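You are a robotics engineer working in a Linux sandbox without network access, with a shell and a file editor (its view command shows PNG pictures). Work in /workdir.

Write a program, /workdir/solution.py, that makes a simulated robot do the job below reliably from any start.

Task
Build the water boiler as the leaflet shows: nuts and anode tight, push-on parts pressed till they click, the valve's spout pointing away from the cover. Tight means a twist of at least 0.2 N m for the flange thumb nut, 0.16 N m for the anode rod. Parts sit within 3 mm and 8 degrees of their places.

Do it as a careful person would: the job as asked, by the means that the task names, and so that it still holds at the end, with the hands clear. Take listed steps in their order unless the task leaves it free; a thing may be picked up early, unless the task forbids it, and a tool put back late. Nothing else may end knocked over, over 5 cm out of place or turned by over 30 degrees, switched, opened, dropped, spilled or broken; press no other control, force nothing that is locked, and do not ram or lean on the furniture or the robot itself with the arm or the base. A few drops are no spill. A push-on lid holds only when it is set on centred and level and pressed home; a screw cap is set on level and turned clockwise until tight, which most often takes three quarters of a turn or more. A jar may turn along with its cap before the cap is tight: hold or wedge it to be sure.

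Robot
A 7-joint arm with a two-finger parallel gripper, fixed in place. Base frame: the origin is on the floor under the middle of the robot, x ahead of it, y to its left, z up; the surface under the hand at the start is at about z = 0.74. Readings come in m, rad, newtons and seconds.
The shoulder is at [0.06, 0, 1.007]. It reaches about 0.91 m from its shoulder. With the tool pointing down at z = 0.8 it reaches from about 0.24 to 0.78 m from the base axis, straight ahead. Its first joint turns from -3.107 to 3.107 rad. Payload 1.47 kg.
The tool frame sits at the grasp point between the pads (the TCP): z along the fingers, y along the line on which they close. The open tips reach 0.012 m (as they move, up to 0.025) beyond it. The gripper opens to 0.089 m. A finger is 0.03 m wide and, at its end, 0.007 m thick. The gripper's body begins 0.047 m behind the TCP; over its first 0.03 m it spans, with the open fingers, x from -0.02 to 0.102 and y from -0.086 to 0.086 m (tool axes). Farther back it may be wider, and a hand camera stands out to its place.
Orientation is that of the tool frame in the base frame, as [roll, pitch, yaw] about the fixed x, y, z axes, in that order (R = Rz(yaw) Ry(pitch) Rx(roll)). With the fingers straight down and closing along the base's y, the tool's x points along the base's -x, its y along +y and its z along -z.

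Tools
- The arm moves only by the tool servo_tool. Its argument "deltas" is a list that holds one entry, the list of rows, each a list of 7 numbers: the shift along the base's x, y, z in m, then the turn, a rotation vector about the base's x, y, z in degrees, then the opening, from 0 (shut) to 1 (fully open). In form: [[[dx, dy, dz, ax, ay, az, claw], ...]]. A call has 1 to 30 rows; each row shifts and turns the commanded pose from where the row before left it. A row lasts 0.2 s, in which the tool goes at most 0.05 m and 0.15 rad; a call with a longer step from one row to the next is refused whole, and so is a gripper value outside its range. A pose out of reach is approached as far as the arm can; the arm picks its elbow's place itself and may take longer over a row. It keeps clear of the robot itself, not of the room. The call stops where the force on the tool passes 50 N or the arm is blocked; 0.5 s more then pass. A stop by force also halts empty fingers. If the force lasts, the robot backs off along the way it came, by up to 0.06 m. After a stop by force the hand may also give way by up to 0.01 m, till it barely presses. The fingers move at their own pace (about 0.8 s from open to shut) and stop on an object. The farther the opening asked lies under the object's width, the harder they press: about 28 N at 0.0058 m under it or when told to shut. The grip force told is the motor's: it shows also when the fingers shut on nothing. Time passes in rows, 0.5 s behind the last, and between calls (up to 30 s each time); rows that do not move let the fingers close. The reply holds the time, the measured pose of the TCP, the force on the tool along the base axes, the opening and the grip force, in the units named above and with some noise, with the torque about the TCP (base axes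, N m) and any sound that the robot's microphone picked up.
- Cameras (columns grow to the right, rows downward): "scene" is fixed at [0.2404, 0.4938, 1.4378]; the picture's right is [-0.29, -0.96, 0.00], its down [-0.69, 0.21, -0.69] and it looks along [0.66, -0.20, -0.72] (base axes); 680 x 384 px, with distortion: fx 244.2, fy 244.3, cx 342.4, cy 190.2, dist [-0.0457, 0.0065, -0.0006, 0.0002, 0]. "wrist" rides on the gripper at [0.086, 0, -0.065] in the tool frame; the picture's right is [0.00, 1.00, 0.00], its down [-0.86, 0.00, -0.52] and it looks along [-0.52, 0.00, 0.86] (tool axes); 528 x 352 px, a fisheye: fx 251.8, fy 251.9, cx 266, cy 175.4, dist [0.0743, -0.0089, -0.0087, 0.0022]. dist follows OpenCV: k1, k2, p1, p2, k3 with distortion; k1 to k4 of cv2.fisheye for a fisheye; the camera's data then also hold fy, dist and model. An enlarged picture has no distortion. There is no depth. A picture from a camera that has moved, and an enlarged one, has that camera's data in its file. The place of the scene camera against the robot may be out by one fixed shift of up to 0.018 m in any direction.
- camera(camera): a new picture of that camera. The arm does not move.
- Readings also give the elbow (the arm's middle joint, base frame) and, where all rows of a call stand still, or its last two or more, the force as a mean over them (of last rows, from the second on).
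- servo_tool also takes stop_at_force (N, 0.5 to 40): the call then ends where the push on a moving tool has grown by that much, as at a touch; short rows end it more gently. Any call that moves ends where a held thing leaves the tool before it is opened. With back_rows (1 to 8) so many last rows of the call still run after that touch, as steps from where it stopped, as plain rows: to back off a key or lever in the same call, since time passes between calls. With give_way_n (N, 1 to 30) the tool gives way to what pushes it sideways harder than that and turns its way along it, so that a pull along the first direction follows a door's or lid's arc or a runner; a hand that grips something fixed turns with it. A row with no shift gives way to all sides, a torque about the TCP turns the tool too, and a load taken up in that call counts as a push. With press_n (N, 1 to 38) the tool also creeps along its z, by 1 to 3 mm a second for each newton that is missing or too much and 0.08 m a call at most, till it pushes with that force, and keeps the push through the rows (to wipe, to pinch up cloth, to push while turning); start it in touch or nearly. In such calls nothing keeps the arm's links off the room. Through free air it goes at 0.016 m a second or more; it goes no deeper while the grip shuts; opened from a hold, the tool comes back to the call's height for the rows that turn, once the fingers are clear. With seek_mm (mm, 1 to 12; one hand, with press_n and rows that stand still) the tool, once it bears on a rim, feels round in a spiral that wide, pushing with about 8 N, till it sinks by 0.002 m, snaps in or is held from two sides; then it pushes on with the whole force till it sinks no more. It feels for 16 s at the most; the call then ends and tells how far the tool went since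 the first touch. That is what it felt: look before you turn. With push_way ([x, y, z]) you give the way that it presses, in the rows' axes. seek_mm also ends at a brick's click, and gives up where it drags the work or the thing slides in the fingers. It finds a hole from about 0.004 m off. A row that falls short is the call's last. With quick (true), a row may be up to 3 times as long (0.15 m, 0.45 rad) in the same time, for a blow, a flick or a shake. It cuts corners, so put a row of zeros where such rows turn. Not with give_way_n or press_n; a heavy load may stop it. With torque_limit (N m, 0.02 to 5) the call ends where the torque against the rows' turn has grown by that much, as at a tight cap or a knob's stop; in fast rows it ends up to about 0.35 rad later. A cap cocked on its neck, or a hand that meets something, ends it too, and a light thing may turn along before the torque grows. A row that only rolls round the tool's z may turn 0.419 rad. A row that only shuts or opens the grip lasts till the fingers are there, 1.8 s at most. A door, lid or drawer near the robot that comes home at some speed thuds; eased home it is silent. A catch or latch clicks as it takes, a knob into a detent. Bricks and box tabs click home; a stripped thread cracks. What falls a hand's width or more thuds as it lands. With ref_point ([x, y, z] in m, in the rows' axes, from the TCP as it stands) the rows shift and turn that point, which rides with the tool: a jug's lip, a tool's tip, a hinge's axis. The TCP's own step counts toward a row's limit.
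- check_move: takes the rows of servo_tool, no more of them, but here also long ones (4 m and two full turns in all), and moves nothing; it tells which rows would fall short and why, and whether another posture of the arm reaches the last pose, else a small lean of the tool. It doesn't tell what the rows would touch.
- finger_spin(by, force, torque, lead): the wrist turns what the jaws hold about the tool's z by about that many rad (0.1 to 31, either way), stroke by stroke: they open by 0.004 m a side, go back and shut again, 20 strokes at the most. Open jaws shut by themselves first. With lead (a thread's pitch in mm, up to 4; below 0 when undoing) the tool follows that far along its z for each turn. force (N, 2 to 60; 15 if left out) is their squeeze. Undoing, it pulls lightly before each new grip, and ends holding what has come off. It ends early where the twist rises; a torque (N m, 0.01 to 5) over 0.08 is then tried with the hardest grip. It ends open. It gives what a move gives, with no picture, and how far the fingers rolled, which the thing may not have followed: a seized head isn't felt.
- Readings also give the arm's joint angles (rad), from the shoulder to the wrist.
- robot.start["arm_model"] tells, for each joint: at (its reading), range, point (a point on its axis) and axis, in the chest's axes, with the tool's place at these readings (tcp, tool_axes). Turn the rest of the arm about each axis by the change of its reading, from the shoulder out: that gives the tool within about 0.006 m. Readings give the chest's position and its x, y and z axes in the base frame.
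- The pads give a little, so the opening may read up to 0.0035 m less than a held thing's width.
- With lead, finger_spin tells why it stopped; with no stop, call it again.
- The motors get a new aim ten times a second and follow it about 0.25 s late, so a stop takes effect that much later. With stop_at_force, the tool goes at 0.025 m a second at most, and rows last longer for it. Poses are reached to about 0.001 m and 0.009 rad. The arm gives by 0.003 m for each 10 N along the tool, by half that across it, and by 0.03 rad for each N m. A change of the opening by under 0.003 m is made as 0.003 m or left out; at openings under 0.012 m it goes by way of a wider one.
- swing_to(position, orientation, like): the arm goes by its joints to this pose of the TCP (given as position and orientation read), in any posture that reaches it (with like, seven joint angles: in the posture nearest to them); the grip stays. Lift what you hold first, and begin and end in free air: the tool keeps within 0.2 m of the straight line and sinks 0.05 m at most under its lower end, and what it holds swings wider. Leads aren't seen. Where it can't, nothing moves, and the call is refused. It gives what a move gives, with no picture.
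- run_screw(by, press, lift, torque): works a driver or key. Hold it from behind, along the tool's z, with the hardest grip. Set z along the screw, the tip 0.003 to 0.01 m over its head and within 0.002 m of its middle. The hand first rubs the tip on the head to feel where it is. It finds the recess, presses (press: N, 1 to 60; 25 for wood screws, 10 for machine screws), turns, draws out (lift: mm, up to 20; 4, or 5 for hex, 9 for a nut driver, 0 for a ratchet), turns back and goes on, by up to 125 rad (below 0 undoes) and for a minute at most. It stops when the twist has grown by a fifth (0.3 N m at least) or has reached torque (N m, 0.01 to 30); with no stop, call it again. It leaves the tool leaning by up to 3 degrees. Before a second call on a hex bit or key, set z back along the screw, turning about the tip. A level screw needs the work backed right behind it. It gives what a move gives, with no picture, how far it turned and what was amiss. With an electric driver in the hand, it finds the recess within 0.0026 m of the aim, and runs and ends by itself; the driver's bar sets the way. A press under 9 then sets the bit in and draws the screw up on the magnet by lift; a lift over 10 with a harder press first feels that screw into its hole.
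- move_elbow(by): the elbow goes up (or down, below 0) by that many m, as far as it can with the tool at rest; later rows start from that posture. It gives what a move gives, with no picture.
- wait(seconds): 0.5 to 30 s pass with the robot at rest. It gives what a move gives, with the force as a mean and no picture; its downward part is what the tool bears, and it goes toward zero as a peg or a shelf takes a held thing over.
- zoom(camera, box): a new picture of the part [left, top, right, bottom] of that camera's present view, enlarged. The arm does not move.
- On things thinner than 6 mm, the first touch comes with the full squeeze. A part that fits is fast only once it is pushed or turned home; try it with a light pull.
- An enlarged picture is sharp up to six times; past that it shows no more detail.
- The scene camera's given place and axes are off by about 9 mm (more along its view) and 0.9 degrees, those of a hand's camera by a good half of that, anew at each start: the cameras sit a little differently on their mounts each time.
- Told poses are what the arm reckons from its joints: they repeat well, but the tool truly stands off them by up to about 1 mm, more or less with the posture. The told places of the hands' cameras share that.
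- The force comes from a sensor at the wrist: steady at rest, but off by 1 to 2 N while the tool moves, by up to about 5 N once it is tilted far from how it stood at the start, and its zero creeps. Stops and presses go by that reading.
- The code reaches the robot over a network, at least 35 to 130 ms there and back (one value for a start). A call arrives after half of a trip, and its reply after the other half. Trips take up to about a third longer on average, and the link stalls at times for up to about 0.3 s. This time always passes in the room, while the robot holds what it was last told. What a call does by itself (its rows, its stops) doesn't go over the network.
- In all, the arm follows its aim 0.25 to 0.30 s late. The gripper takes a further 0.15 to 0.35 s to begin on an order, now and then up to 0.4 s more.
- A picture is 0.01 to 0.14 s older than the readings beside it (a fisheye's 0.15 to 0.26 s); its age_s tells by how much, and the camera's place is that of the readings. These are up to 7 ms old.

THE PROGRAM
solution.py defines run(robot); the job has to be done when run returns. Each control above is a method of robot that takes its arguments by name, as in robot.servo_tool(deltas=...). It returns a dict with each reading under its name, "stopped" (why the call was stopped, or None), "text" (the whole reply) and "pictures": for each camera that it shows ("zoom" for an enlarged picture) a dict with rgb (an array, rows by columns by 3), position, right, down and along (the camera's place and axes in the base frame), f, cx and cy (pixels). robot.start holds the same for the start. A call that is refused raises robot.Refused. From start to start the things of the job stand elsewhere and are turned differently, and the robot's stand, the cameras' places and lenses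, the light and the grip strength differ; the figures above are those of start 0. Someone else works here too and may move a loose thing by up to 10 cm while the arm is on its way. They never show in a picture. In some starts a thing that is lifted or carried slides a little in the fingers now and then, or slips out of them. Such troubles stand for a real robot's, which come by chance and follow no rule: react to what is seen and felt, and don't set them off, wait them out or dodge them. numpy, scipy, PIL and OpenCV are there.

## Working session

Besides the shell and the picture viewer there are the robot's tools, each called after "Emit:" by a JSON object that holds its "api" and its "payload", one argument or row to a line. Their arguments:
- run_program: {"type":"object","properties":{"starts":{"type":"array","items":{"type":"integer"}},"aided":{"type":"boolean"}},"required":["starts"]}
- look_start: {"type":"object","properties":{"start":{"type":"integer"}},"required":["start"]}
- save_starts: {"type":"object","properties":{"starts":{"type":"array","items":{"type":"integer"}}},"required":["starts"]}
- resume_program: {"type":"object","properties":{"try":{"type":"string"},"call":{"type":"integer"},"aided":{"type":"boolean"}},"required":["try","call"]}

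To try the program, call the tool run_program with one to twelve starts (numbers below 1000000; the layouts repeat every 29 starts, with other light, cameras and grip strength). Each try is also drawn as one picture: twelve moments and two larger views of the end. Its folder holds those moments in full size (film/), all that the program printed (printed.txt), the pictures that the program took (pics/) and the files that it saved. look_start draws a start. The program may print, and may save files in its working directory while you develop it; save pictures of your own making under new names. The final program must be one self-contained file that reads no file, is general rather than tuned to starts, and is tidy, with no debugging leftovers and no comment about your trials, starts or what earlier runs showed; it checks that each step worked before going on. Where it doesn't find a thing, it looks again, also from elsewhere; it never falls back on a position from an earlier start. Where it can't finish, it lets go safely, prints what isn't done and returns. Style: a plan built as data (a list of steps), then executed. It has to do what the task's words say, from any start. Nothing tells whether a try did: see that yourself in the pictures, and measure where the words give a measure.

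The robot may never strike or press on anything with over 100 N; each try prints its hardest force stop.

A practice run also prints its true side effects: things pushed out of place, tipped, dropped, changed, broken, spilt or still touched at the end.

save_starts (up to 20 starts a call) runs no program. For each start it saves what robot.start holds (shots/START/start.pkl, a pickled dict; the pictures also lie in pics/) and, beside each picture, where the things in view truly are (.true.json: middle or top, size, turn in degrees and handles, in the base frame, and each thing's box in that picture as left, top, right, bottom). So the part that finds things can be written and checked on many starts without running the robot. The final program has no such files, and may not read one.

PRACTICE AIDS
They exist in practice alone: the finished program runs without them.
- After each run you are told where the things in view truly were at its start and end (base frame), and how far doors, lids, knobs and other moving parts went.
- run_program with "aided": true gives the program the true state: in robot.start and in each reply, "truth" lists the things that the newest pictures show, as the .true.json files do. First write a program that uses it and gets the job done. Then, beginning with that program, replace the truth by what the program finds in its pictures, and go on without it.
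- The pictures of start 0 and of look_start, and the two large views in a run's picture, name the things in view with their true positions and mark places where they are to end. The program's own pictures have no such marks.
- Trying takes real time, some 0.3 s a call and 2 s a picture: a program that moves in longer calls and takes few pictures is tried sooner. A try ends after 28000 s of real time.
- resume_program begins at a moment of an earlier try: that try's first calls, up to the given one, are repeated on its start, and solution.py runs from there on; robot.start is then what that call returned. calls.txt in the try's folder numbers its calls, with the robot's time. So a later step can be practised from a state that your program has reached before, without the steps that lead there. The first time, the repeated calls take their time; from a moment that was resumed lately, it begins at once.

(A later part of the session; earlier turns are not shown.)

View /workdir/v/a.png

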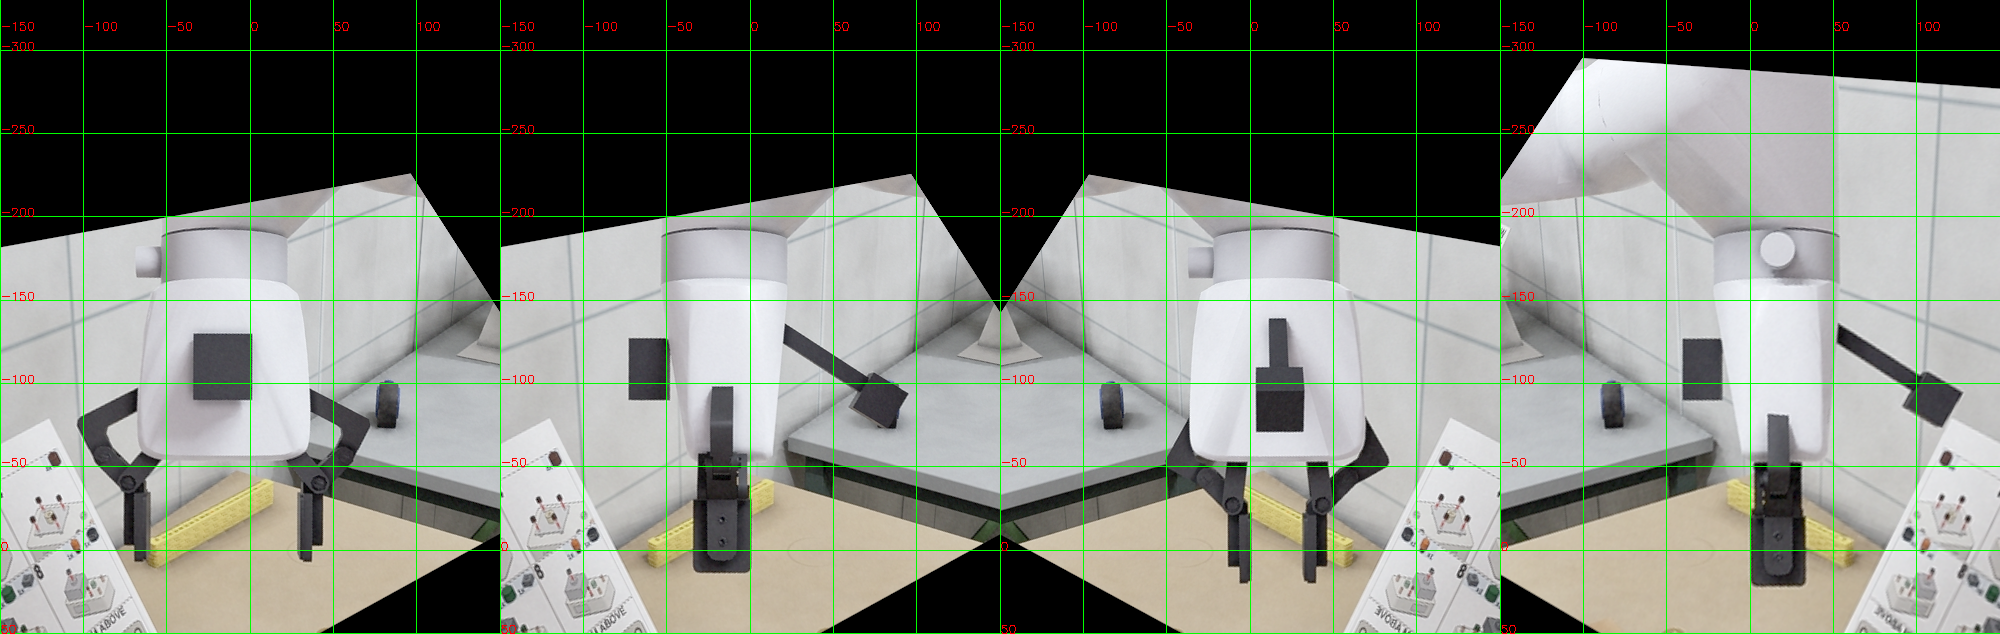

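```bash
mkdir -p /workdir/src; cd /workdir
cat > src/00_head.py <<'E'
"""Builds the water boiler of the leaflet with a 7-joint arm, a gripper and its wrist camera.

Things are found by their colours, measured by fitting their shapes to the edges in the
pictures, and measured again in the fingers before they are put in their places.
Poses are 4 x 4 matrices in metres; the sizes of shapes are written in millimetres.
"""
import itertools
from dataclasses import dataclass, field

import cv2
import numpy as np
from scipy import ndimage
from scipy.spatial.transform import Rotation

MM = 0.001
DEG = np.pi / 180
UP = np.array([0.0, 0.0, 1.0])
TABLE_Z = 0.74


class Trouble(Exception):
    """A step did not go as planned."""


# ---------------------------------------------------------------- poses

def unit(v):
    v = np.asarray(v, float)
    return v / (np.linalg.norm(v, axis=-1, keepdims=True) + 1e-12)


def norm(v):
    return np.linalg.norm(v, axis=-1)


def wrap(angle):
    return (angle + np.pi) % (2 * np.pi) - np.pi


def heading(v):
    return np.arctan2(v[1], v[0])


def level(angle):
    """The level unit vector with this heading."""
    return np.array([np.cos(angle), np.sin(angle), 0.0])


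def pose_of(position=(0, 0, 0), rotation=None):
    pose = np.eye(4)
    pose[:3, 3] = position
    if rotation is not None:
        pose[:3, :3] = rotation
    return pose


def shift(x=0.0, y=0.0, z=0.0):
    return pose_of((x, y, z))


def turn(x=0.0, y=0.0, z=0.0):
    return pose_of(rotation=cv2.Rodrigues(np.array([x, y, z], float))[0])


def turn_about(point, rotation_vector):
    return shift(*point) @ turn(*rotation_vector) @ shift(*-np.asarray(point))


def inverse(pose):
    return pose_of(-pose[:3, :3].T @ pose[:3, 3], pose[:3, :3].T)


def apply(pose, points):
    return np.asarray(points) @ pose[:3, :3].T + pose[:3, 3]


def turn_between(start, end):
    """The rotation vector, in the base frame, that turns one pose into the other."""
    return Rotation.from_matrix(end[:3, :3] @ start[:3, :3].T).as_rotvec()


def angle_between(a, b):
    return np.arccos(np.clip(unit(a) @ unit(b), -1, 1))


def swing_onto(a, b):
    """The smallest rotation vector that takes direction a to direction b."""
    return unit(np.cross(a, b)) * angle_between(a, b)


def standing_at(x, y, z=TABLE_Z, yaw=0.0):
    return shift(x, y, z) @ turn(z=yaw)


E
cat > src/10_solids.py <<'E'
# ---------------------------------------------------------------- solids

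class Lathe:
    """A turned solid: an outline of (radius, height) corners, anticlockwise, swept round z."""

    def __init__(self, colour, outline, place=None):
        self.colour = colour
        self.place = np.eye(4) if place is None else place
        self.back = inverse(self.place)
        self.corners = np.array(outline, float) * MM
        self.steps = np.roll(self.corners, -1, axis=0) - self.corners
        self.normals = unit(self.steps[:, ::-1] * [1, -1])
        self.radius = self.corners[:, 0].max()
        self.low, self.high = self.corners[:, 1].min(), self.corners[:, 1].max()

    def hit(self, eye, rays):
        """How far along each ray the solid is first met; inf where it is missed."""
        o, d = apply(self.back, eye), rays @ self.back[:3, :3].T
        first = np.full(len(d), np.inf)
        flat_dd, flat_od, flat_oo = d[:, 0] ** 2 + d[:, 1] ** 2, d[:, :2] @ o[:2], o[:2] @ o[:2]
        near = flat_od ** 2 >= flat_dd * (flat_oo - self.radius ** 2)
        flat_dd, flat_od, rise = flat_dd[near], flat_od[near], d[near, 2]
        best = first[near]
        with np.errstate(all="ignore"):
            for (r, z), (dr, dz) in zip(self.corners, self.steps):
                if abs(dz) < 1e-9:
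                    t = (z - o[2]) / rise
                    along = (np.sqrt(flat_oo + 2 * t * flat_od + t * t * flat_dd) - r) / dr
                elif r > 0 or r + dr > 0:
                    r0, r1 = r + dr / dz * (o[2] - z), dr / dz * rise
                    a, b = flat_dd - r1 * r1, flat_od - r0 * r1
                    root = np.sqrt(b * b - a * (flat_oo - r0 * r0))
                    t = (-b - np.sign(dz) * root) / a
                    along = (o[2] + t * rise - z) / dz
                else:
                    continue
                best = np.where((t > 0) & (along >= 0) & (along <= 1) & (t < best), t, best)
        first[near] = best
        return first

    def edges(self, eye, gap):
        """Points on the rims and outlines seen from eye, with their tangents and outward normals."""
        o = apply(self.back, eye)
        found = []
        outward = unit(self.normals + np.roll(self.normals, 1, axis=0))
        for (r, z), (dr, dz), (nr, nz), (out_r, out_z) in zip(self.corners, self.steps, self.normals, outward):
            if r > 0:
                a = np.linspace(0, 2 * np.pi, max(10, int(2 * np.pi * r / gap)), endpoint=False)
                c, s, one = np.cos(a), np.sin(a), np.ones_like(a)
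                found.append(np.c_[r * c, r * s, z * one, -s, c, 0 * one, out_r * c, out_r * s, out_z * one])
            if nr > 0.9 and abs(dz) > 2 * gap:
                cosine = (nr * r + nz * (z - o[2])) / (nr * np.hypot(o[0], o[1]) + 1e-12)
                if abs(cosine) < 0.95:
                    t = np.linspace(0, 1, int(abs(dz) / gap) + 2)[1:-1, None]
                    for side in (-1, 1):
                        out = level(heading(o) + side * np.arccos(cosine))
                        rest = np.r_[unit(dr * out + dz * UP), nr * out + nz * UP]
                        found.append(np.c_[(r + t * dr) * out + (z + t * dz) * UP, np.tile(rest, (len(t), 1))])
        return placed_edges(self.place, np.vstack(found))

    def distance(self, points):
        """Distance of points from the solid's enclosing cylinder, below zero inside."""
        p = apply(self.back, points)
        return outside(np.hypot(p[..., 0], p[..., 1]) - self.radius, np.maximum(self.low - p[..., 2], p[..., 2] - self.high))

    def skin(self, gap):
        rings = []
        for (r, z), (dr, dz) in zip(self.corners, self.steps):
            for t in np.arange(0, 1, gap / np.hypot(dr, dz)):
                a = np.linspace(0, 2 * np.pi, int(2 * np.pi * (r + t * dr) / gap) + 3, endpoint=False)
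                rings.append(np.c_[(r + t * dr) * np.cos(a), (r + t * dr) * np.sin(a), np.full(len(a), z + t * dz)])
        return apply(self.place, np.vstack(rings))


class Block:
    """A box between two corners whose upright edges may be rounded."""

    def __init__(self, colour, low, high, rounding=0.0, place=None):
        self.colour = colour
        low, high = np.array(low, float) * MM, np.array(high, float) * MM
        self.place = (np.eye(4) if place is None else place) @ shift(*(low + high) / 2)
        self.back = inverse(self.place)
        self.half, self.rounding = np.abs(high - low) / 2, rounding * MM
        arc = np.linspace(0, np.pi / 2, 5) if rounding else [0.0]
        self.corners = np.array([np.sign(level((k + 0.5) * np.pi / 2))[:2] * (self.half[:2] - self.rounding)
                                 + self.rounding * level(a + k * np.pi / 2)[:2] for k in range(4) for a in arc])
        self.steps = np.roll(self.corners, -1, axis=0) - self.corners
        self.normals = np.c_[unit(self.steps[:, ::-1] * [1, -1]), np.zeros(len(self.steps))]
        self.faces = np.vstack([self.normals, UP, -UP])
        self.offsets = np.r_[(self.normals[:, :2] * self.corners).sum(1), self.half[2], self.half[2]]

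    def hit(self, eye, rays):
        o, d = apply(self.back, eye), rays @ self.back[:3, :3].T
        rate = d @ self.faces.T + 1e-15
        t = (self.offsets - self.faces @ o) / rate
        enter, leave = np.where(rate < 0, t, -np.inf).max(1), np.where(rate > 0, t, np.inf).min(1)
        return np.where((enter < leave) & (enter > 0), enter, np.inf)

    def edges(self, eye, gap):
        found = []

        def line(start, step, out):
            t = np.linspace(0, 1, max(1, int(norm(step) / gap)) + 2)[1:-1, None]
            found.append(np.c_[start + t * step, np.tile(np.r_[unit(step), unit(out)], (len(t), 1))])

        for k, (corner, step) in enumerate(zip(self.corners, self.steps)):
            for side in (-1, 1):
                line(np.r_[corner, side * self.half[2]], np.r_[step, 0], self.normals[k] + side * UP)
            if not self.rounding:
                line(np.r_[corner, -self.half[2]], 2 * self.half[2] * UP, self.normals[k] + self.normals[k - 1])
        return placed_edges(self.place, np.vstack(found))

    def distance(self, points):
        p = np.abs(apply(self.back, points)) - self.half
        return outside(outside(p[..., 0] + self.rounding, p[..., 1] + self.rounding) - self.rounding, p[..., 2])

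    def skin(self, gap):
        axes = [np.linspace(-h, h, int(np.ceil(2 * h / gap)) + 1) for h in self.half]
        grid = np.stack(np.meshgrid(*axes), -1).reshape(-1, 3)
        return apply(self.place, grid[(np.abs(grid) > self.half - 1e-9).any(1)])


def outside(a, b):
    """Signed distance from the corner region where both a and b are below zero."""
    return np.hypot(np.maximum(a, 0), np.maximum(b, 0)) + np.minimum(np.maximum(a, b), 0)


def placed_edges(pose, edges):
    return np.c_[apply(pose, edges[:, :3]), edges[:, 3:6] @ pose[:3, :3].T, edges[:, 6:] @ pose[:3, :3].T]


def rod(colour, radius, low, high, place=None, bevel=(0, 0)):
    """A cylinder, bevelled at its foot and top by the two sizes of bevel."""
    foot = [(radius - bevel[0], low), (radius, low + bevel[0])] if bevel[0] else [(radius, low)]
    top = [(radius, high - bevel[1]), (radius - bevel[1], high)] if bevel[1] else [(radius, high)]
    return Lathe(colour, [(0, low), *foot, *top, (0, high)], place)


def tube(colour, bore, radius, low, high, place=None):
    return Lathe(colour, [(bore, low), (radius, low), (radius, high), (bore, high)], place)


def hole(radius, height, place=None, colour="hole"):
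    """The mouth of a hole in a top face."""
    return Lathe(colour, [(0, height - 0.1), (radius, height + 0.05), (0, height + 0.05)], place)


def at(x, y, z=0.0):
    return shift(x * MM, y * MM, z * MM)


class Shape:
    """Solids that make up one rigid thing."""

    def __init__(self, *solids):
        self.solids = solids
        self.skin = np.vstack([s.skin(max(3 * MM, 0.1 * np.ptp(s.skin(0.05), axis=0).max())) for s in solids])
        self.middle = (self.skin.min(0) + self.skin.max(0)) / 2
        self.reach = norm(self.skin - self.middle).max()

    def cast(self, pose, eye, rays):
        """For rays from eye: how far the first solid is, and its index (-1 where none is met)."""
        eye, rays = apply(inverse(pose), eye), rays @ pose[:3, :3]
        far, which = np.full(len(rays), np.inf), np.full(len(rays), -1)
        near = norm(np.cross(rays, self.middle - eye)) < self.reach * 1.02
        if near.any():
            hits = np.array([s.hit(eye, rays[near]) for s in self.solids])
            far[near] = hits.min(0)
            which[near] = np.where(np.isfinite(hits.min(0)), hits.argmin(0), -1)
        return far, which

    def edges(self, pose, eye, gap):
        eye = apply(inverse(pose), eye)
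        return placed_edges(pose, np.vstack([s.edges(eye, gap) for s in self.solids]))

    def distance(self, pose, points):
        points = apply(inverse(pose), points)
        return np.min([s.distance(points) for s in self.solids], axis=0)


E
cat > dev.py <<'E'
import sys,glob,json,pickle,os,time
_src=''.join(open(f).read() for f in sorted(glob.glob('/workdir/src/*.py')))
open('/workdir/_all.py','w').write(_src)
sys.path.insert(0,'/workdir')
from _all import *
from mont import mont
np.set_printoptions(precision=4,suppress=True,linewidth=170)
def raw(f):
    d=json.load(open(f.replace('.png','.json'))); d['rgb']=cv2.imread(f)[...,::-1].copy(); return d
def zooms(run): return sorted(glob.glob(f'/workdir/runs/{run}*/pics/*_zoom.png'),key=lambda f:int(os.path.basename(f).split('_')[0]))
E
cat > /tmp/t.py <<'E'
exec(open('/workdir/dev.py').read())
Z=zooms('006'); T=standing_at(.505,.05,yaw=-91*DEG); ims=[]
for z in (.09,):
  for f in (Z[0],Z[3],Z[9],Z[12]):
    p=raw(f); A=np.array([p['right'],p['down'],p['along']])
    x,y=np.meshgrid(np.arange(-.18,.18,.0005),np.arange(.11,-.11,-.0005)); X=(apply(T,np.dstack([x,y,x*0+z]))-p['position'])@A.T
    u=(X[...,:2]/X[...,2:]*p['f']+[p['cx'],p['cy']]).astype('f4'); o=cv2.remap(p['rgb'][...,::-1].copy(),u[...,0],u[...,1],1)
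    for v in range(-150,151,50): cv2.line(o,((v+180)*2,0),((v+180)*2,440),(0,255,0),1)
    for v in range(-100,101,50): cv2.line(o,(0,(v+110)*2),(720,(v+110)*2),(0,255,0),1)
    ims.append(o)
mont(ims,'v/a.png',2,1)
E
python3 /tmp/t.py
```

```text
(no output)
```

View /workdir/v/a.png

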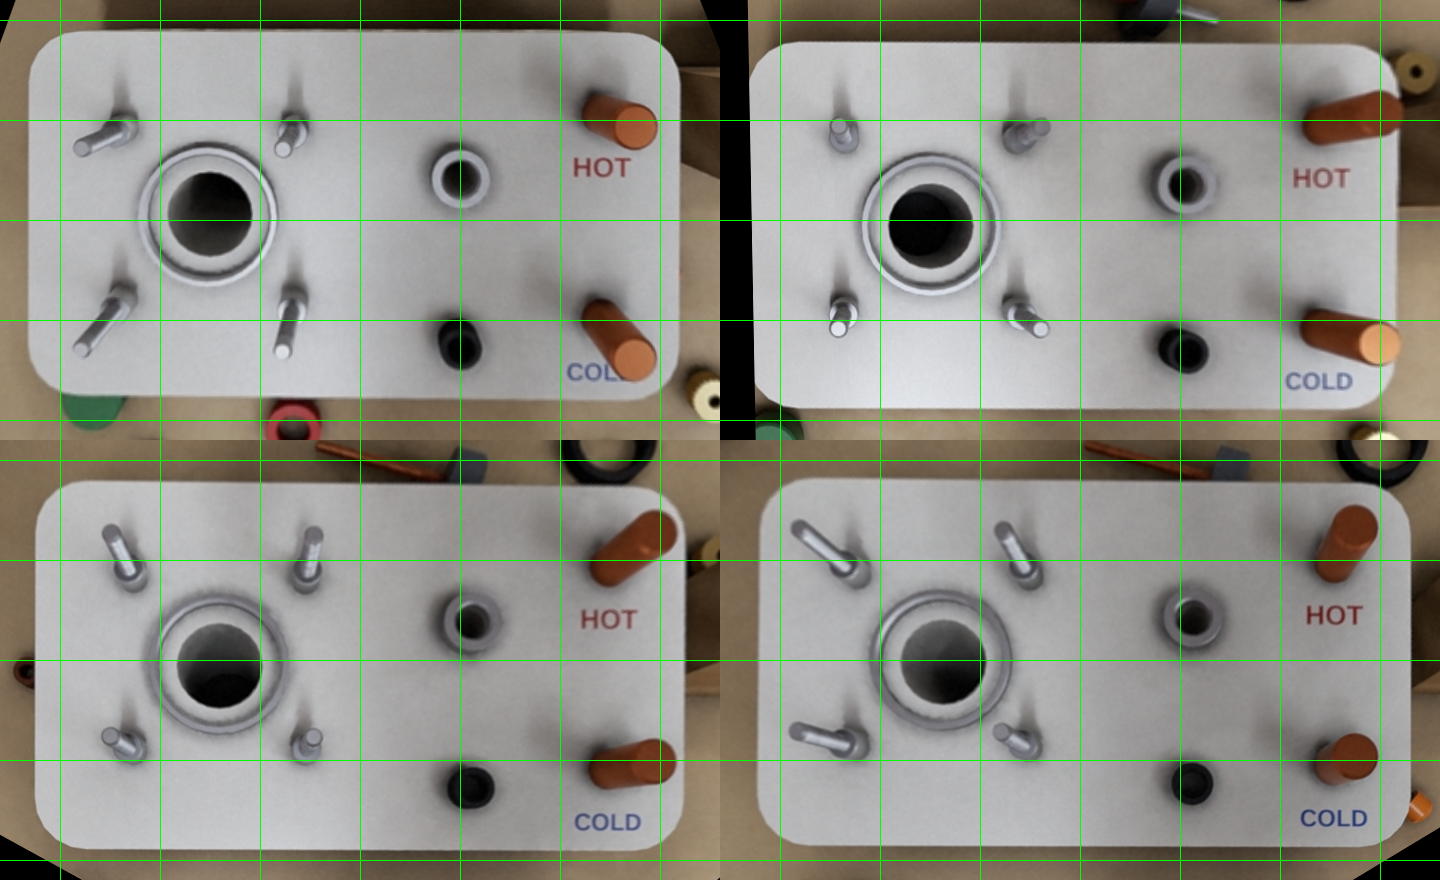

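```bash
cd /workdir; cat > src/30_fit.py <<'E'
# ---------------------------------------------------------------- pictures and shape fitting

class Picture:
    """An enlarged (pinhole) picture of the wrist camera, with the hand as it stood."""

    def __init__(self, data, told_mount, mount, width):
        self.rgb = np.asarray(data["rgb"], np.float32)
        self.f, self.centre = data["f"], np.array([data["cx"], data["cy"]])
        self.tool = camera_pose(data) @ inverse(told_mount)
        self.width = width
        self.smooth = np.log(cv2.GaussianBlur(self.rgb, (0, 0), 0.7) + 25)
        self.remount(mount)

    def remount(self, mount):
        self.camera = self.tool @ mount
        self.eye = self.camera[:3, 3]

    def project(self, points):
        p = (np.asarray(points) - self.eye) @ self.camera[:3, :3]
        return p[..., :2] / np.maximum(p[..., 2:], 1e-3) * self.f + self.centre

    def rays(self, pixels):
        flat = (np.asarray(pixels, float) - self.centre) / self.f
        return unit(np.concatenate([flat, np.ones_like(flat[..., :1])], -1) @ self.camera[:3, :3].T)

    def on_plane(self, pixels, z):
        rays = self.rays(pixels)
        return self.eye + rays * ((z - self.eye[2]) / np.minimum(rays[..., 2:], -1e-3))

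    def holds(self, pixels, margin=2):
        size = np.array(self.rgb.shape[1::-1])
        return ((pixels > margin) & (pixels < size - 1 - margin)).all(-1)

    def pixel_size(self, point):
        return max((point - self.eye) @ self.camera[:3, 2], 0.03) / self.f

    def sees(self, points, others=()):
        """Which points lie in the picture and are hidden neither by the hand nor by the others."""
        far, rays = norm(points - self.eye), unit(points - self.eye)
        seen = self.holds(self.project(points))
        for shape, pose in [(hand_shape(self.width), self.tool), *others]:
            seen[seen] = shape.cast(pose, self.eye, rays[seen])[0] > far[seen]
        return seen


def camera_pose(data):
    axes = np.column_stack([data["right"], data["down"], data["along"]])
    return pose_of(data["position"], Rotation.from_matrix(axes).as_matrix())


def sample(image, pixels):
    pixels = np.asarray(pixels, np.float32)
    return cv2.remap(image, pixels[..., 0], pixels[..., 1], cv2.INTER_LINEAR, borderMode=cv2.BORDER_REPLICATE)


class Outline:
    """The visible edges of a posed shape in one picture, and the contrast found across them."""

    STEP = 0.5

    def __init__(self, picture, shape, pose, span, others=(), count=500):
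        middle = apply(pose, shape.middle)
        size = picture.pixel_size(middle)
        edges = shape.edges(pose, picture.eye, max(3 * size, shape.reach / 60))
        self.index = np.flatnonzero(picture.sees(edges[:, :3] + 0.12 * MM * edges[:, 6:], [(shape, pose), *others]))
        self.index = self.index[::len(self.index) // count + 1]
        edges = edges[self.index]
        self.points, self.pixels = edges[:, :3], picture.project(edges[:, :3])
        along = unit(picture.project(edges[:, :3] + 0.1 * MM * edges[:, 3:6]) - self.pixels)
        self.across = along[:, ::-1] * [1, -1]
        self.offsets = np.arange(-span, span + self.STEP / 2, self.STEP)
        self.contrast = np.zeros((len(edges), len(self.offsets)))
        self.border = np.zeros(len(edges), bool)
        local = (self.points - picture.eye) @ picture.camera[:3, :3]
        slope = np.c_[self.across, -(self.across * local[:, :2]).sum(1) / local[:, 2]] * picture.f / local[:, 2:]
        self.slope = slope @ picture.camera[:3, :3].T
        if not len(edges):
            return
        steps = np.r_[self.offsets[0] - self.STEP, self.offsets, self.offsets[-1] + self.STEP]
        line = self.pixels[:, None] + steps[:, None] * self.across[:, None]
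        profile = sum(sample(picture.smooth, line + k * along[:, None]) for k in (-1.3, 0, 1.3)) / 3
        self.contrast = norm(profile[:, 2:] - profile[:, :-2]) * picture.holds(line[:, 1:-1], 1)
        colours = np.array([s.colour for s in shape.solids] + [""])
        sides = [colours[shape.cast(pose, picture.eye, picture.rays(self.pixels + k * self.across))[1]] for k in (-1.5, 1.5)]
        self.border = sides[0] != sides[1]
        self.weight = np.where(self.border, 1.0, 0.3)

    def motion(self, frame):
        """Pixels that each edge moves across itself per shift along and turn about the frame's axes."""
        return np.c_[self.slope @ frame[:3, :3], np.cross(self.points - frame[:3, 3], self.slope) @ frame[:3, :3]]

    def strength(self):
        return self.contrast ** 2 / (self.contrast ** 2 + 0.06 ** 2)

    def nearest(self, spread):
        """Offset and strength of the best edge near each point."""
        c = self.contrast
        peak = (c[:, 1:-1] >= c[:, :-2]) & (c[:, 1:-1] > c[:, 2:])
        worth = peak * np.sqrt(c[:, 1:-1]) * np.exp(-0.5 * (self.offsets[1:-1] / spread) ** 2)
        rows, best = np.arange(len(c)), worth.argmax(1) + 1
        before, top, after = c[rows, best - 1], c[rows, best], c[rows, best + 1]
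        fine = np.clip(0.5 * (after - before) / np.maximum(2 * top - before - after, 1e-6), -0.5, 0.5)
        return self.offsets[best] + fine * self.STEP, self.strength()[rows, best] * (worth.max(1) > 0)


def moved(pose, frame, step):
    """The pose after a shift along and a turn about the axes of frame."""
    return frame @ shift(*step[:3]) @ turn(*step[3:]) @ inverse(frame) @ pose


def fit_shape(pictures, shape, pose, play, axes=None, others=(), pivot=None):
    """Moves a pose till the shape's edges lie on the edges in the pictures.

    play holds how far the pose may be out: three shifts in mm and three turns in degrees, along and
    about axes. Returns the pose and the share of the shape's borders that the pictures bear out.
    """
    play = np.array(play, float) * np.repeat([MM, DEG], 3)
    pivot = shape.middle if pivot is None else pivot
    chance = np.random.default_rng(0)
    total = np.zeros(6)

    def outlines(span):
        frame = pose_of(apply(pose, pivot), None if axes is None else axes[:3, :3])
        found = [Outline(p, shape, pose, span, others) for p in pictures]
        return frame, [o for o in found if len(o.points) > 3]

    frame, found = outlines(1)
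    if not found:
        return pose, 0.0
    blur = max(np.sqrt(np.mean((o.motion(frame) * play) ** 2, 0).sum()) for o in found)
    share = 1.0
    while blur * share > 1.0:
        frame, found = outlines(min(np.ceil(2.2 * blur * share), 60))
        steps = chance.uniform(-1.6, 1.6, (700, 6)) * play * share
        steps[0] = 0
        worth = -0.004 * (((total + steps) / (play + 1e-9)) ** 2).sum(1) * sum(o.weight.sum() for o in found)
        for o in found:
            wide = max(1.0, 0.22 * blur * share) / o.STEP
            strength = ndimage.maximum_filter1d(np.sqrt(o.strength() * np.minimum(o.contrast / 0.2, 1)), int(wide) | 1, 1)
            strength = ndimage.gaussian_filter1d(strength, wide / 2, 1, mode="constant")
            columns = np.clip((steps @ o.motion(frame).T - o.offsets[0]) / o.STEP + 0.5, 0, len(o.offsets) - 1).astype(int)
            worth += strength[np.arange(len(o.points)), columns] @ o.weight
        step = steps[worth.argmax()]
        pose, total, share = moved(pose, frame, step), total + step, share * 0.5
    for spread in (2.5, 1.8, 1.3, 1.0):
        frame, found = outlines(5)
        normal, pull = np.eye(6), -total / (play + 1e-12)
        for o in found:
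            offset, strength = o.nearest(spread)
            weight = o.weight * strength / (1 + (offset / spread) ** 2) ** 2
            motion = o.motion(frame) * play
            normal += motion.T @ (motion * weight[:, None])
            pull += motion.T @ (offset * weight)
        step = np.linalg.solve(normal, pull) * play
        pose, total = moved(pose, frame, step), total + step
    borne = [((np.abs(o.nearest(1.0)[0]) < 1.5) * o.nearest(1.0)[1])[o.border] for o in outlines(4)[1]]
    borne = np.concatenate([np.zeros(3), *borne])
    return pose, float(borne.mean())


E
cat > src/20_parts.py <<'E'
# ---------------------------------------------------------------- the hand

def tip_depth(width):
    """How far the finger tips reach beyond the TCP; they swing on an arc as they close."""
    return np.sqrt(0.055 ** 2 - (width / 2 - 0.009) ** 2) - 0.0299


def hand_shape(width, shapes={}):
    """The fingers, knuckles, body and camera in the tool frame, at an opening."""
    key = round(width / MM * 2) / 2
    if key not in shapes:
        half, tip = key / 2, tip_depth(key * MM) / MM
        solids = [Block("hand", (-20, -52, -155), (32, 52, -47))]
        for s in (-1, 1):
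            solids += [Block("hand", (-16.5, s * (half - 0.3), tip - 43), (16.5, s * (half + 7.3), tip + 0.5)),
                       Block("hand", (-10, s * half, tip - 43), (10, s * (half + 14), tip - 9)),
                       Block("hand", (-15, s * (half + 1), tip - 75), (15, s * (half + 21), tip - 39)),
                       Block("hand", (-10, s * (half + 10), -85), (10, s * (half + 35), tip - 50)),
                       Block("hand", (-9, s * 50, -90), (9, s * (half * 0.65 + 58), tip - 62))]
        shapes[key] = Shape(*solids)
    return shapes[key]


E
cat >> dev.py <<'E'
TOLD=None
def told_of(run):
    d=json.load(open(glob.glob(f'/workdir/runs/{run}*/pics/000_wrist.json')[0])); return d
NOM=pose_of((.0871,.0001,-.0648),Rotation.from_matrix(np.array([[0,1,0],[-.856,0,-.517],[-.517,0,.856]]).T).as_matrix())
def load(f,mount=NOM,w=.0887): return Picture(raw(f),NOM,mount,w)
def draw(p,items,scale=1,others=()):
    im=cv2.resize(p.rgb[...,::-1].astype('u1'),None,fx=scale,fy=scale,interpolation=cv2.INTER_CUBIC)
    for sh,po in items:
        o=Outline(p,sh,po,1,others,count=3000)
        for u,b in zip(o.pixels,o.border): cv2.circle(im,tuple(int(v) for v in ((u+.5)*scale-.5)*16),8,(0,255,0) if b else (255,0,255),-1,cv2.LINE_AA,4)
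    return im
def fit_dims(make,dims,fixed,obs,poses,posefree,mount,fitmount,spreads=(5,4,3,2,1.5,1.2,1,1),sig=1.5,told=NOM):
    """obs: list of (picture, pose index); posefree: 6 plays in mm/deg (base axes)"""
    names=[k for k in dims if k not in fixed]; dims=dict(dims); d0=dict(dims); poses=list(poses); nd=len(names); n=nd+6*len(poses)+6
    play=np.r_[[sig]*nd,np.tile(np.array(posefree)*np.repeat([MM,DEG],3),len(poses)),np.repeat([10*MM,1*DEG],3)*fitmount]
    for spread in spreads:
        sh=make(**dims); alt=[make(**{**dims,k:dims[k]+1e-4}) for k in names]; H=np.eye(n); g=np.zeros(n); g[:nd]=[(d0[k]-dims[k])/sig for k in names]; ss=[]
        for p,i in obs:
            p.remount(mount); o=Outline(p,sh,poses[i],int(2*spread+2),count=1500)
            if len(o.points)<5: continue
            gap=max(3*p.pixel_size(apply(poses[i],sh.middle)),sh.reach/60); E=sh.edges(poses[i],p.eye,gap); J=np.zeros((len(o.points),n))
            for j,a in enumerate(alt):
                E2=a.edges(poses[i],p.eye,gap)
                if E2.shape==E.shape: J[:,j]=((E2[o.index,:3]-E[o.index,:3])*o.slope).sum(1)/1e-4
            J[:,nd+6*i:nd+6*i+6]=o.motion(pose_of(poses[i][:3,3])); J[:,-6:]=-o.motion(p.camera); J*=play
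            off,st=o.nearest(spread); w=o.weight*st/(1+(off/spread)**2)**2; H+=J.T@(J*w[:,None]); g+=J.T@(off*w); ss.append(np.sqrt((w*off**2).sum()/w.sum()))
        s=np.linalg.solve(H,g)*play
        for j,k in enumerate(names): dims[k]+=s[j]
        for i in range(len(poses)): poses[i]=moved(poses[i],pose_of(poses[i][:3,3]),s[nd+6*i:nd+6*i+6])
        mount=mount@shift(*s[-6:-3])@turn(*s[-3:])
    for p,i in obs: p.remount(mount)
    print({k:round(float(v),2) for k,v in dims.items()},'rms',np.round(ss,2))
    return dims,poses,mount
E
cat > ex/dims_tank.py <<'E'
exec(open('/workdir/dev.py').read())
Z=zooms('006')[:18]; P=[load(f) for f in Z]
def tank(L,W,H,rd,fx,rh,ri,ro,hr,s,rs,hs,rt,ht,ax,ay,ar,ab,ah,lx,ly,lr,lb,lh,px,py,pr,ph,pb):
    S=[Block('white',(-L,-W,0),(L,W,H),rd),hole(rh,H,at(fx,0)),tube('steel',ri,ro,H,H+hr,at(fx,0)),tube('steel',ab,ar,H,H+ah,at(ax,ay)),hole(ab-.1,H+ah-.2,at(ax,ay)),tube('black',lb,lr,H,H+lh,at(lx,ly))]
    for a in(-1,1):
        S.append(rod('copper',pr,H,H+ph,at(px,a*py),(0,pb)))
        for b in(-1,1): S+=[rod('steel',rs,H,H+hs,at(fx+a*s,b*s)),rod('steel',rt,H+hs,ht,at(fx+a*s,b*s),(0,1))]
    return Shape(*S)
d=dict(L=160,W=90,H=95,rd=25,fx=-70,rh=20.5,ri=30,ro=34,hr=4,s=42,rs=7,hs=11,rt=4,ht=144,ax=53,ay=20,ar=14,ab=8.5,ah=6,lx=52,ly=-60,lr=10,lb=6.5,lh=10,px=120,py=50,pr=10,ph=35,pb=1.5)
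T=standing_at(.505,.05,yaw=-91*DEG); sh=tank(**d)
# mount from single-view fits of the wide pictures
fits=[]
for p in P[::3]:
    t=time.time(); f,q=fit_shape([p],sh,T,[5,5,5,.5,.5,1]); fits.append(f); print(f[:3,3],q,time.time()-t)
from scipy.optimize import least_squares
def res(x):
    m=NOM@shift(*x[:3])@turn(*x[3:6]); t=standing_at(x[6],x[7],.74,x[8]); pts=np.array([[.15,.08,.095],[-.15,.08,.095],[0,-.08,.095]])
    return np.concatenate([(apply(p.tool@m@inverse(p.tool@NOM)@f,pts)-apply(t,pts)).ravel() for p,f in zip(P[::3],fits)]+[x[3:6]*.1])
x=least_squares(res,[0,0,0,0,0,0,.505,.05,-91*DEG]).x; print(x)
m=NOM@shift(*x[:3])@turn(*x[3:6]); T=standing_at(x[6],x[7],.74,x[8])
d,(T,),m=fit_dims(tank,d,['L','W'],[(p,0) for p in P[::3]],[T],[3,3,0,0,0,1],m,1)
d,(T,),m=fit_dims(tank,d,['L','W'],[(p,0) for p in P],[T],[3,3,0,0,0,1],m,1)
print(T[:3,3],m[:3,3],turn_between(NOM,m)/DEG)
pickle.dump(m,open('mount0.pkl','wb'))
# per-view poses take up the arm's own error
d,Ts,m=fit_dims(tank,d,['L','W','H'],[(p,i//3) for i,p in enumerate(P)],[T]*6,[.5,.5,.5,.05,.05,.05],m,0)
for t in Ts: print((t[:3,3]-T[:3,3])*1000,turn_between(T,t)/DEG)
mont([draw(P[i],[(tank(**d),Ts[i//3])],1.3) for i in (1,2,10,11)],'v/a.png',2,1)
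E
rm -f v/a.png; python3 ex/dims_tank.py
```

```text
[0.5099 0.0529 0.7405] 0.8176325273157002 0.22590899467468262
[0.5032 0.0557 0.7402] 0.8780365556112828 0.21593475341796875
[0.5039 0.0453 0.7399] 0.7971637885199309 0.21742558479309082
[0.5008 0.0512 0.7402] 0.8303926694328227 0.18917393684387207
[0.5017 0.0471 0.7403] 0.8150213605517315 0.1397390365600586
[0.5111 0.0523 0.7419] 0.8206608703043468 0.13788390159606934
[ 0.0053  0.0037  0.0027 -0.0014 -0.0078 -0.0057  0.5053  0.0505 -1.5907]
{'L': 160.0, 'W': 90.0, 'H': 99.61, 'rd': 24.85, 'fx': -69.84, 'rh': 20.38, 'ri': 30.7, 'ro': 33.63, 'hr': 2.14, 's': 42.02, 'rs': 6.57, 'hs': 12.21, 'rt': 3.92, 'ht': 143.19, 'ax': 52.09, 'ay': 19.93, 'ar': 13.8, 'ab': 8.17, 'ah': 6.98, 'lx': 52.08, 'ly': -59.9, 'lr': 9.72, 'lb': 6.65, 'lh': 9.26, 'px': 121.87, 'py': 49.8, 'pr': 9.69, 'ph': 32.4, 'pb': -0.19} rms [0.43 0.33 0.41 0.61 0.42 0.31]
{'L': 160.0, 'W': 90.0, 'H': 100.11, 'rd': 24.81, 'fx': -69.87, 'rh': 20.67, 'ri': 30.93, 'ro': 33.78, 'hr': 3.81, 's': 42.02, 'rs': 6.78, 'hs': 11.68, 'rt': 3.96, 'ht': 143.37, 'ax': 52.16, 'ay': 19.98, 'ar': 13.88, 'ab': 8.27, 'ah': 6.71, 'lx': 52.1, 'ly': -59.98, 'lr': 9.83, 'lb': 6.94, 'lh': 9.51, 'px': 122.07, 'py': 49.93, 'pr': 9.91, 'ph': 32.22, 'pb': -0.1} rms [0.47 0.53 0.4  0.33 0.41 0.43 0.42 0.57 0.64 0.58 0.76 0.84 0.44 0.45 0.41 0.33 0.48 0.35]
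[0.505  0.0508 0.74  ] [ 0.0835  0.0062 -0.0693] [ 0.5817 -0.1849  0.3326]
{'L': 160.0, 'W': 90.0, 'H': 100.11, 'rd': 24.53, 'fx': -69.97, 'rh': 20.68, 'ri': 30.88, 'ro': 33.6, 'hr': 5.03, 's': 41.96, 'rs': 6.65, 'hs': 12.45, 'rt': 3.95, 'ht': 143.79, 'ax': 51.99, 'ay': 19.97, 'ar': 13.88, 'ab': 8.28, 'ah': 7.06, 'lx': 52.0, 'ly': -59.94, 'lr': 9.84, 'lb': 7.04, 'lh': 9.67, 'px': 121.88, 'py': 49.94, 'pr': 9.91, 'ph': 32.48, 'pb': -0.11} rms [0.4  0.36 0.32 0.34 0.4  0.3  0.33 0.32 0.37 0.37 0.41 0.29 0.39 0.35 0.29 0.31 0.36 0.27]
[0.1075 0.0781 0.264 ] [-0.0395 -0.011   0.0413]
[ 0.0515  0.075  -0.1749] [ 0.0606 -0.0277  0.0003]
[-0.3398 -0.3702 -0.4828] [0.0762 0.1368 0.0318]
[ 0.7232 -0.4194 -0.1153] [ 0.0774  0.0175 -0.0061]
[-0.2742  0.1892  0.0249] [0.1329 0.0985 0.0014]
[-0.023  -0.0535 -0.3539] [0.1112 0.0099 0.0173]
```

View /workdir/v/a.png

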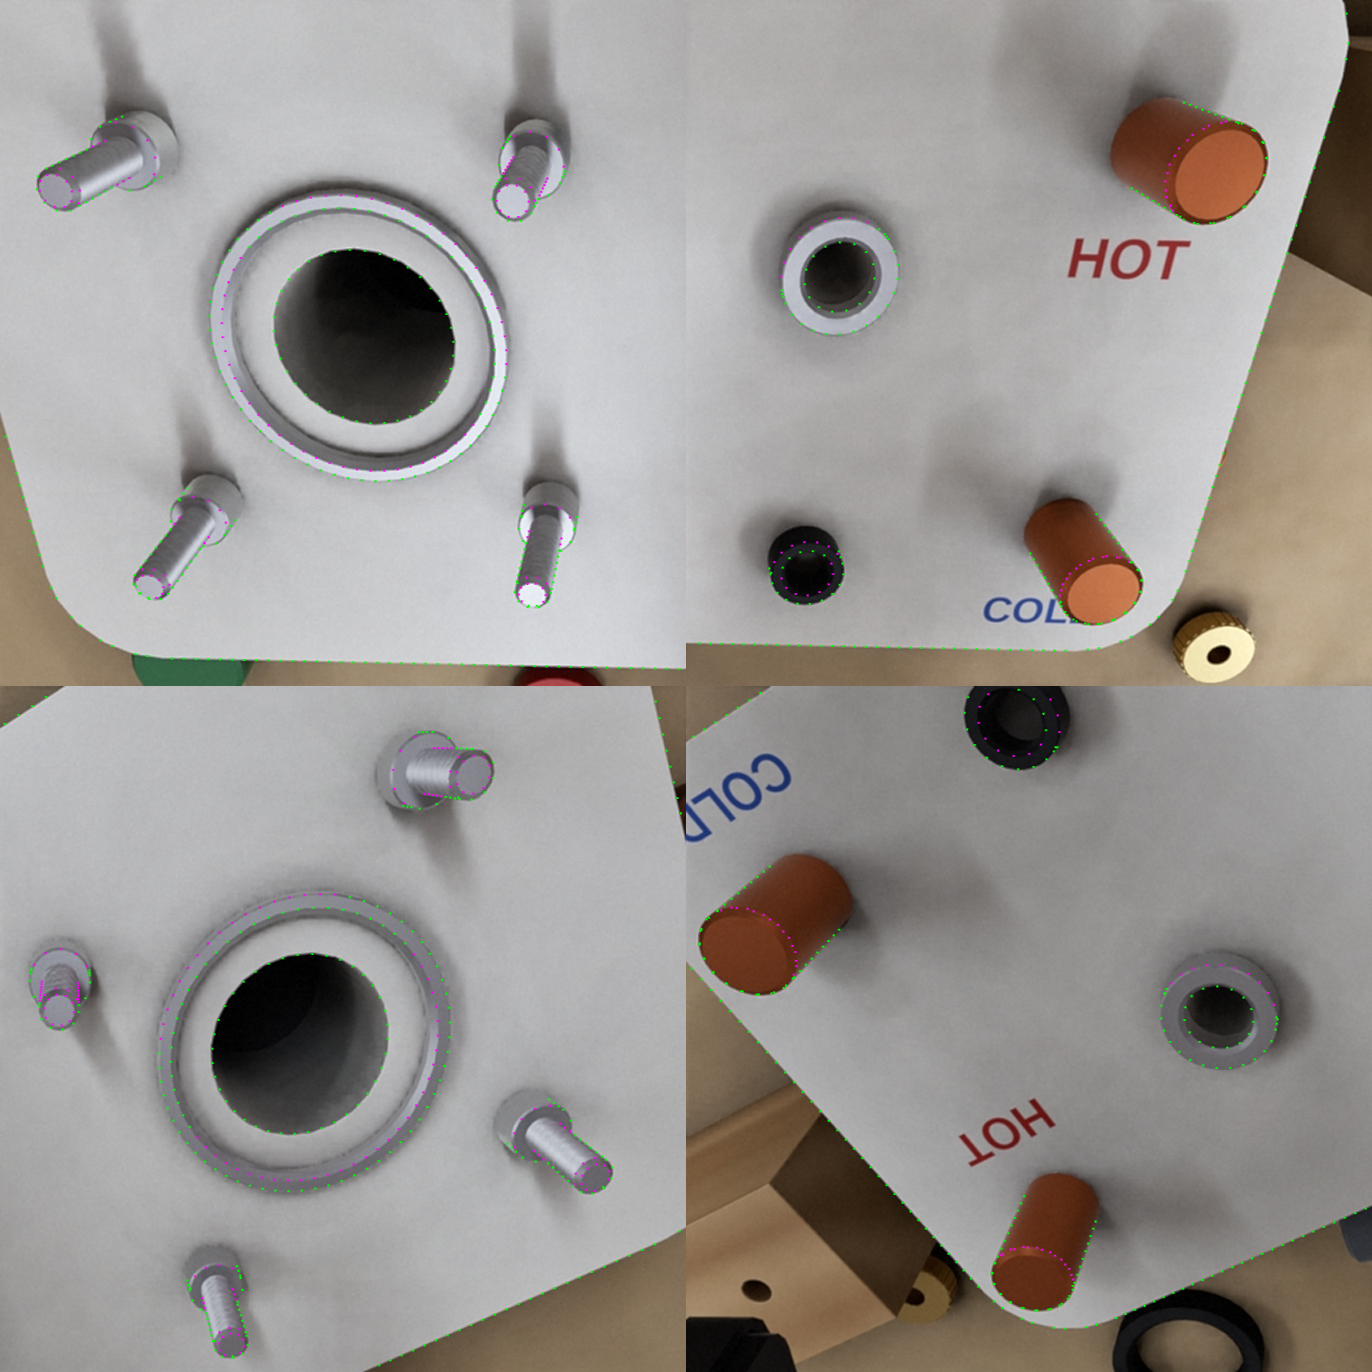

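```bash
cd /workdir
cat > ex/dims_parts.py <<'E'
exec(open('/workdir/dev.py').read())
m=pickle.load(open('mount0.pkl','rb')); Z=zooms('007'); P=[load(f,m) for f in Z]; ims=[]
def lying(p,u0,z0,u1,z1,off=0,roll=0):
    a=p.on_plane(np.array(u0),.74+z0*MM); b=p.on_plane(np.array(u1),.74+z1*MM); z=unit(b-a); x=unit(np.cross(UP,z)); return pose_of(a,np.c_[x,np.cross(z,x),z])@turn(z=roll)@shift(z=-off*MM)
def go(name,make,d,fixed,idx,T,free,show=(0,)):
    print(name,end=' '); ps=[P[i] for i in idx]; T,q=fit_shape(ps,make(**d),T,free)
    d,(T,),_=fit_dims(make,d,fixed,[(p,0) for p in ps],[T],free,m,0,spreads=(12,10,8,6,5,4,3,2,1.5,1.2,1,1),sig=2); print('   ',T[:3,3],T[:3,2],T[:3,0])
    for s in show:
        im=draw(ps[s],[(make(**d),T)],1); sh=make(**d); u=ps[s].project(apply(T,sh.skin)); c=(u.min(0)+u.max(0))/2; h=np.ptp(u,axis=0).max()/2+15
        ims.append(cv2.resize(cv2.getRectSubPix(im,(int(2*h),)*2,tuple(map(float,c))),(390,390),interpolation=cv2.INTER_CUBIC))
F=[2,2,0,0,0,0]
ring=lambda r,b,h:Shape(tube('a',b,r,0,h)); cap=lambda r,h,bv:Shape(rod('a',r,0,h,None,(0,bv)))
go('gasket',ring,dict(r=29,b=21,h=12),[],[1],standing_at(.679,-.133),F)
go('nut',ring,dict(r=13.3,b=4.3,h=14),[],[4,5],standing_at(.354,-.178),F,(1,))
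go('red',ring,dict(r=18,b=10.5,h=11),[],[14,15],standing_at(.334,.093),F,(1,))
go('bush',ring,dict(r=9,b=4.8,h=12),[],[16,17],standing_at(.309,.188),F,(1,))
go('green',cap,dict(r=19,h=26,bv=1.5),[],[18,19],standing_at(.365,.217),F,(1,))
go('white',cap,dict(r=14,h=26,bv=2.5),[],[22,23],standing_at(.398,.518),F,(1,))
go('knob',cap,dict(r=17,h=18,bv=2),[],[24,26],standing_at(.595,.521),F)
L=[3,3,1.5,4,4,4]
go('thermo',lambda r,l,R,h,s,top:Shape(rod('c',r,0,l),rod('g',R,l,l+h,None,(0,1)),rod('s',s,l+h,top,None,(0,.8))),dict(r=3,l=88,R=19,h=19,s=4,top=137),['top'],[3,2],lying(P[3],(335,412),19,(165,55),19),L)
go('anode',lambda r,l,R,top:Shape(rod('c',r,0,l,None,(1.5,0)),rod('g',R,l,top)),dict(r=7.5,l=75,R=14.3,top=89),[],[6,7],lying(P[6],(130,233),3,(418,185),15),L,(0,1))
go('lamp',lambda r,l,R,top,bv:Shape(rod('c',r,0,l,None,(1,0)),rod('g',R,l,top,None,(0,bv))),dict(r=6,l=10,R=9.5,top=26,bv=2.5),[],[10,12,13],lying(P[10],(222,183),7,(352,238),10),L)
valve=lambda R,l,r,top,sr,sz,sl:Shape(rod('b',R,0,l,None,(0,1.5)),rod('k',r,l,top,None,(0,2)),rod('b',sr,R-1,sl,at(0,0,sz)@turn(y=90*DEG)))
go('valve',valve,dict(R=14,l=40,r=10,top=54,sr=4.5,sz=31,sl=30),[],[21,20],lying(P[21],(205,265),14,(425,150),14,0,-20*DEG),[3,3,2,10,10,10],(0,1))
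el=lambda w,z,t,R,top,b,s,hr,bw,bh:Shape(Block('s',(-w,-w,z-t),(w,w,z)),rod('b',R,z,top),hole(b,top),*[hole(hr,z,at(a*s,c*s)) for a in(-1,1) for c in(-1,1)],Block('w',(-bw,-bw,-6),(bw,bw,bh)))
go('element',el,dict(w=56,z=72,t=4,R=16,top=94,b=3.7,s=42,hr=4.8,bw=48,bh=68),['top'],[8,9],standing_at(.356,-.414,.7465,-85*DEG),[2,2,.5,0,0,2],(0,1))
go('cover',lambda w,h,R,top,b:Shape(Block('s',(-w,-w,0),(w,w,h)),rod('b',R,h,top),hole(b,top)),dict(w=63,h=64,R=22,top=78,b=5),['top'],[28],standing_at(.729,.37,.74,119*DEG),[2,2,0,0,0,2])
from scipy.optimize import least_squares
def tri(a,ua,b,ub):
    r1=a.rays(np.array(ua));r2=b.rays(np.array(ub)); t=np.linalg.lstsq(np.c_[r1,-r2],b.eye-a.eye,rcond=None)[0]; return a.eye+t[0]*r1
k=4/3; H=[tri(P[12],np.array(a)*k,P[13],(np.array(b)-[396,0])*k) for a,b in[((134,226),(578,166)),((250,173),(606,269)),((362,123),(626,343)),((60,198),(622,97)),((108,294),(506,121))]]; print(np.array(H))
mont(ims,'v/a.png',4,1)
E
rm -f v/a.png; python3 ex/dims_parts.py
```

```text
gasket {'r': 28.88, 'b': 21.56, 'h': 11.14} rms [0.33]
    [ 0.6791 -0.1326  0.74  ] [0. 0. 1.] [1. 0. 0.]
nut {'r': 13.31, 'b': 4.19, 'h': 12.41} rms [0.48 0.69]
    [ 0.3528 -0.1782  0.74  ] [0. 0. 1.] [1. 0. 0.]
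red {'r': 18.14, 'b': 10.74, 'h': 8.66} rms [0.28 0.58]
    [0.3334 0.0918 0.74  ] [0. 0. 1.] [1. 0. 0.]
bush {'r': 8.96, 'b': 4.58, 'h': 11.14} rms [0.55 0.34]
    [0.3088 0.1879 0.74  ] [0. 0. 1.] [1. 0. 0.]
green {'r': 19.03, 'h': 23.68, 'bv': 0.02} rms [0.76 0.61]
    [0.3647 0.2169 0.74  ] [0. 0. 1.] [1. 0. 0.]
white {'r': 15.2, 'h': 25.55, 'bv': 3.11} rms [0.37 0.47]
    [0.3979 0.5193 0.74  ] [0. 0. 1.] [1. 0. 0.]
knob {'r': 17.06, 'h': 17.46, 'bv': 2.14} rms [0.45 0.32]
    [0.5957 0.5194 0.74  ] [0. 0. 1.] [1. 0. 0.]
thermo {'r': 3.0, 'l': 85.99, 'R': 18.17, 'h': 19.76, 's': 3.61, 'top': 137.0} rms [0.44 0.58]
    [0.6697 0.0619 0.7625] [-0.2753 -0.9612 -0.0162] [ 0.9614 -0.2753  0.0006]
anode {'r': 7.53, 'l': 77.17, 'R': 14.73, 'top': 89.89} rms [0.57 0.36]
    [ 0.2237 -0.2512  0.7386] [0.9801 0.0476 0.1926] [-0.0467  0.9989 -0.0089]
lamp {'r': 5.5, 'l': 9.85, 'R': 8.73, 'top': 25.11, 'bv': 3.09} rms [0.25 0.4  0.67]
    [ 0.4466 -0.1363  0.7485] [-0.6802 -0.733   0.0073] [ 0.733  -0.6802 -0.0003]
valve {'R': 14.99, 'l': 42.01, 'r': 10.85, 'top': 55.84, 'sr': 4.41, 'sz': 31.53, 'sl': 29.72} rms [0.41 0.54]
    [0.451  0.3465 0.7535] [0.1053 0.9944 0.0079] [-0.938   0.102  -0.3313]
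element {'w': 56.17, 'z': 73.81, 't': 0.12, 'R': 17.06, 'top': 94.0, 'b': 3.85, 's': 42.29, 'hr': 4.81, 'bw': 50.17, 'bh': 68.0} rms [0.53 0.3 ]
    [ 0.3552 -0.4133  0.7442] [0. 0. 1.] [ 0.0729 -0.9973  0.    ]
cover {'w': 62.35, 'h': 64.31, 'R': 23.79, 'top': 78.0, 'b': 5.63} rms [0.32]
    [0.7279 0.3687 0.74  ] [0. 0. 1.] [-0.4761  0.8794  0.    ]
[[ 0.539  -0.177   0.8271]
 [ 0.5373 -0.2428  0.8258]
 [ 0.5354 -0.3005  0.826 ]
 [ 0.567  -0.1481  0.8267]
 [ 0.5129 -0.1466  0.8273]]
```

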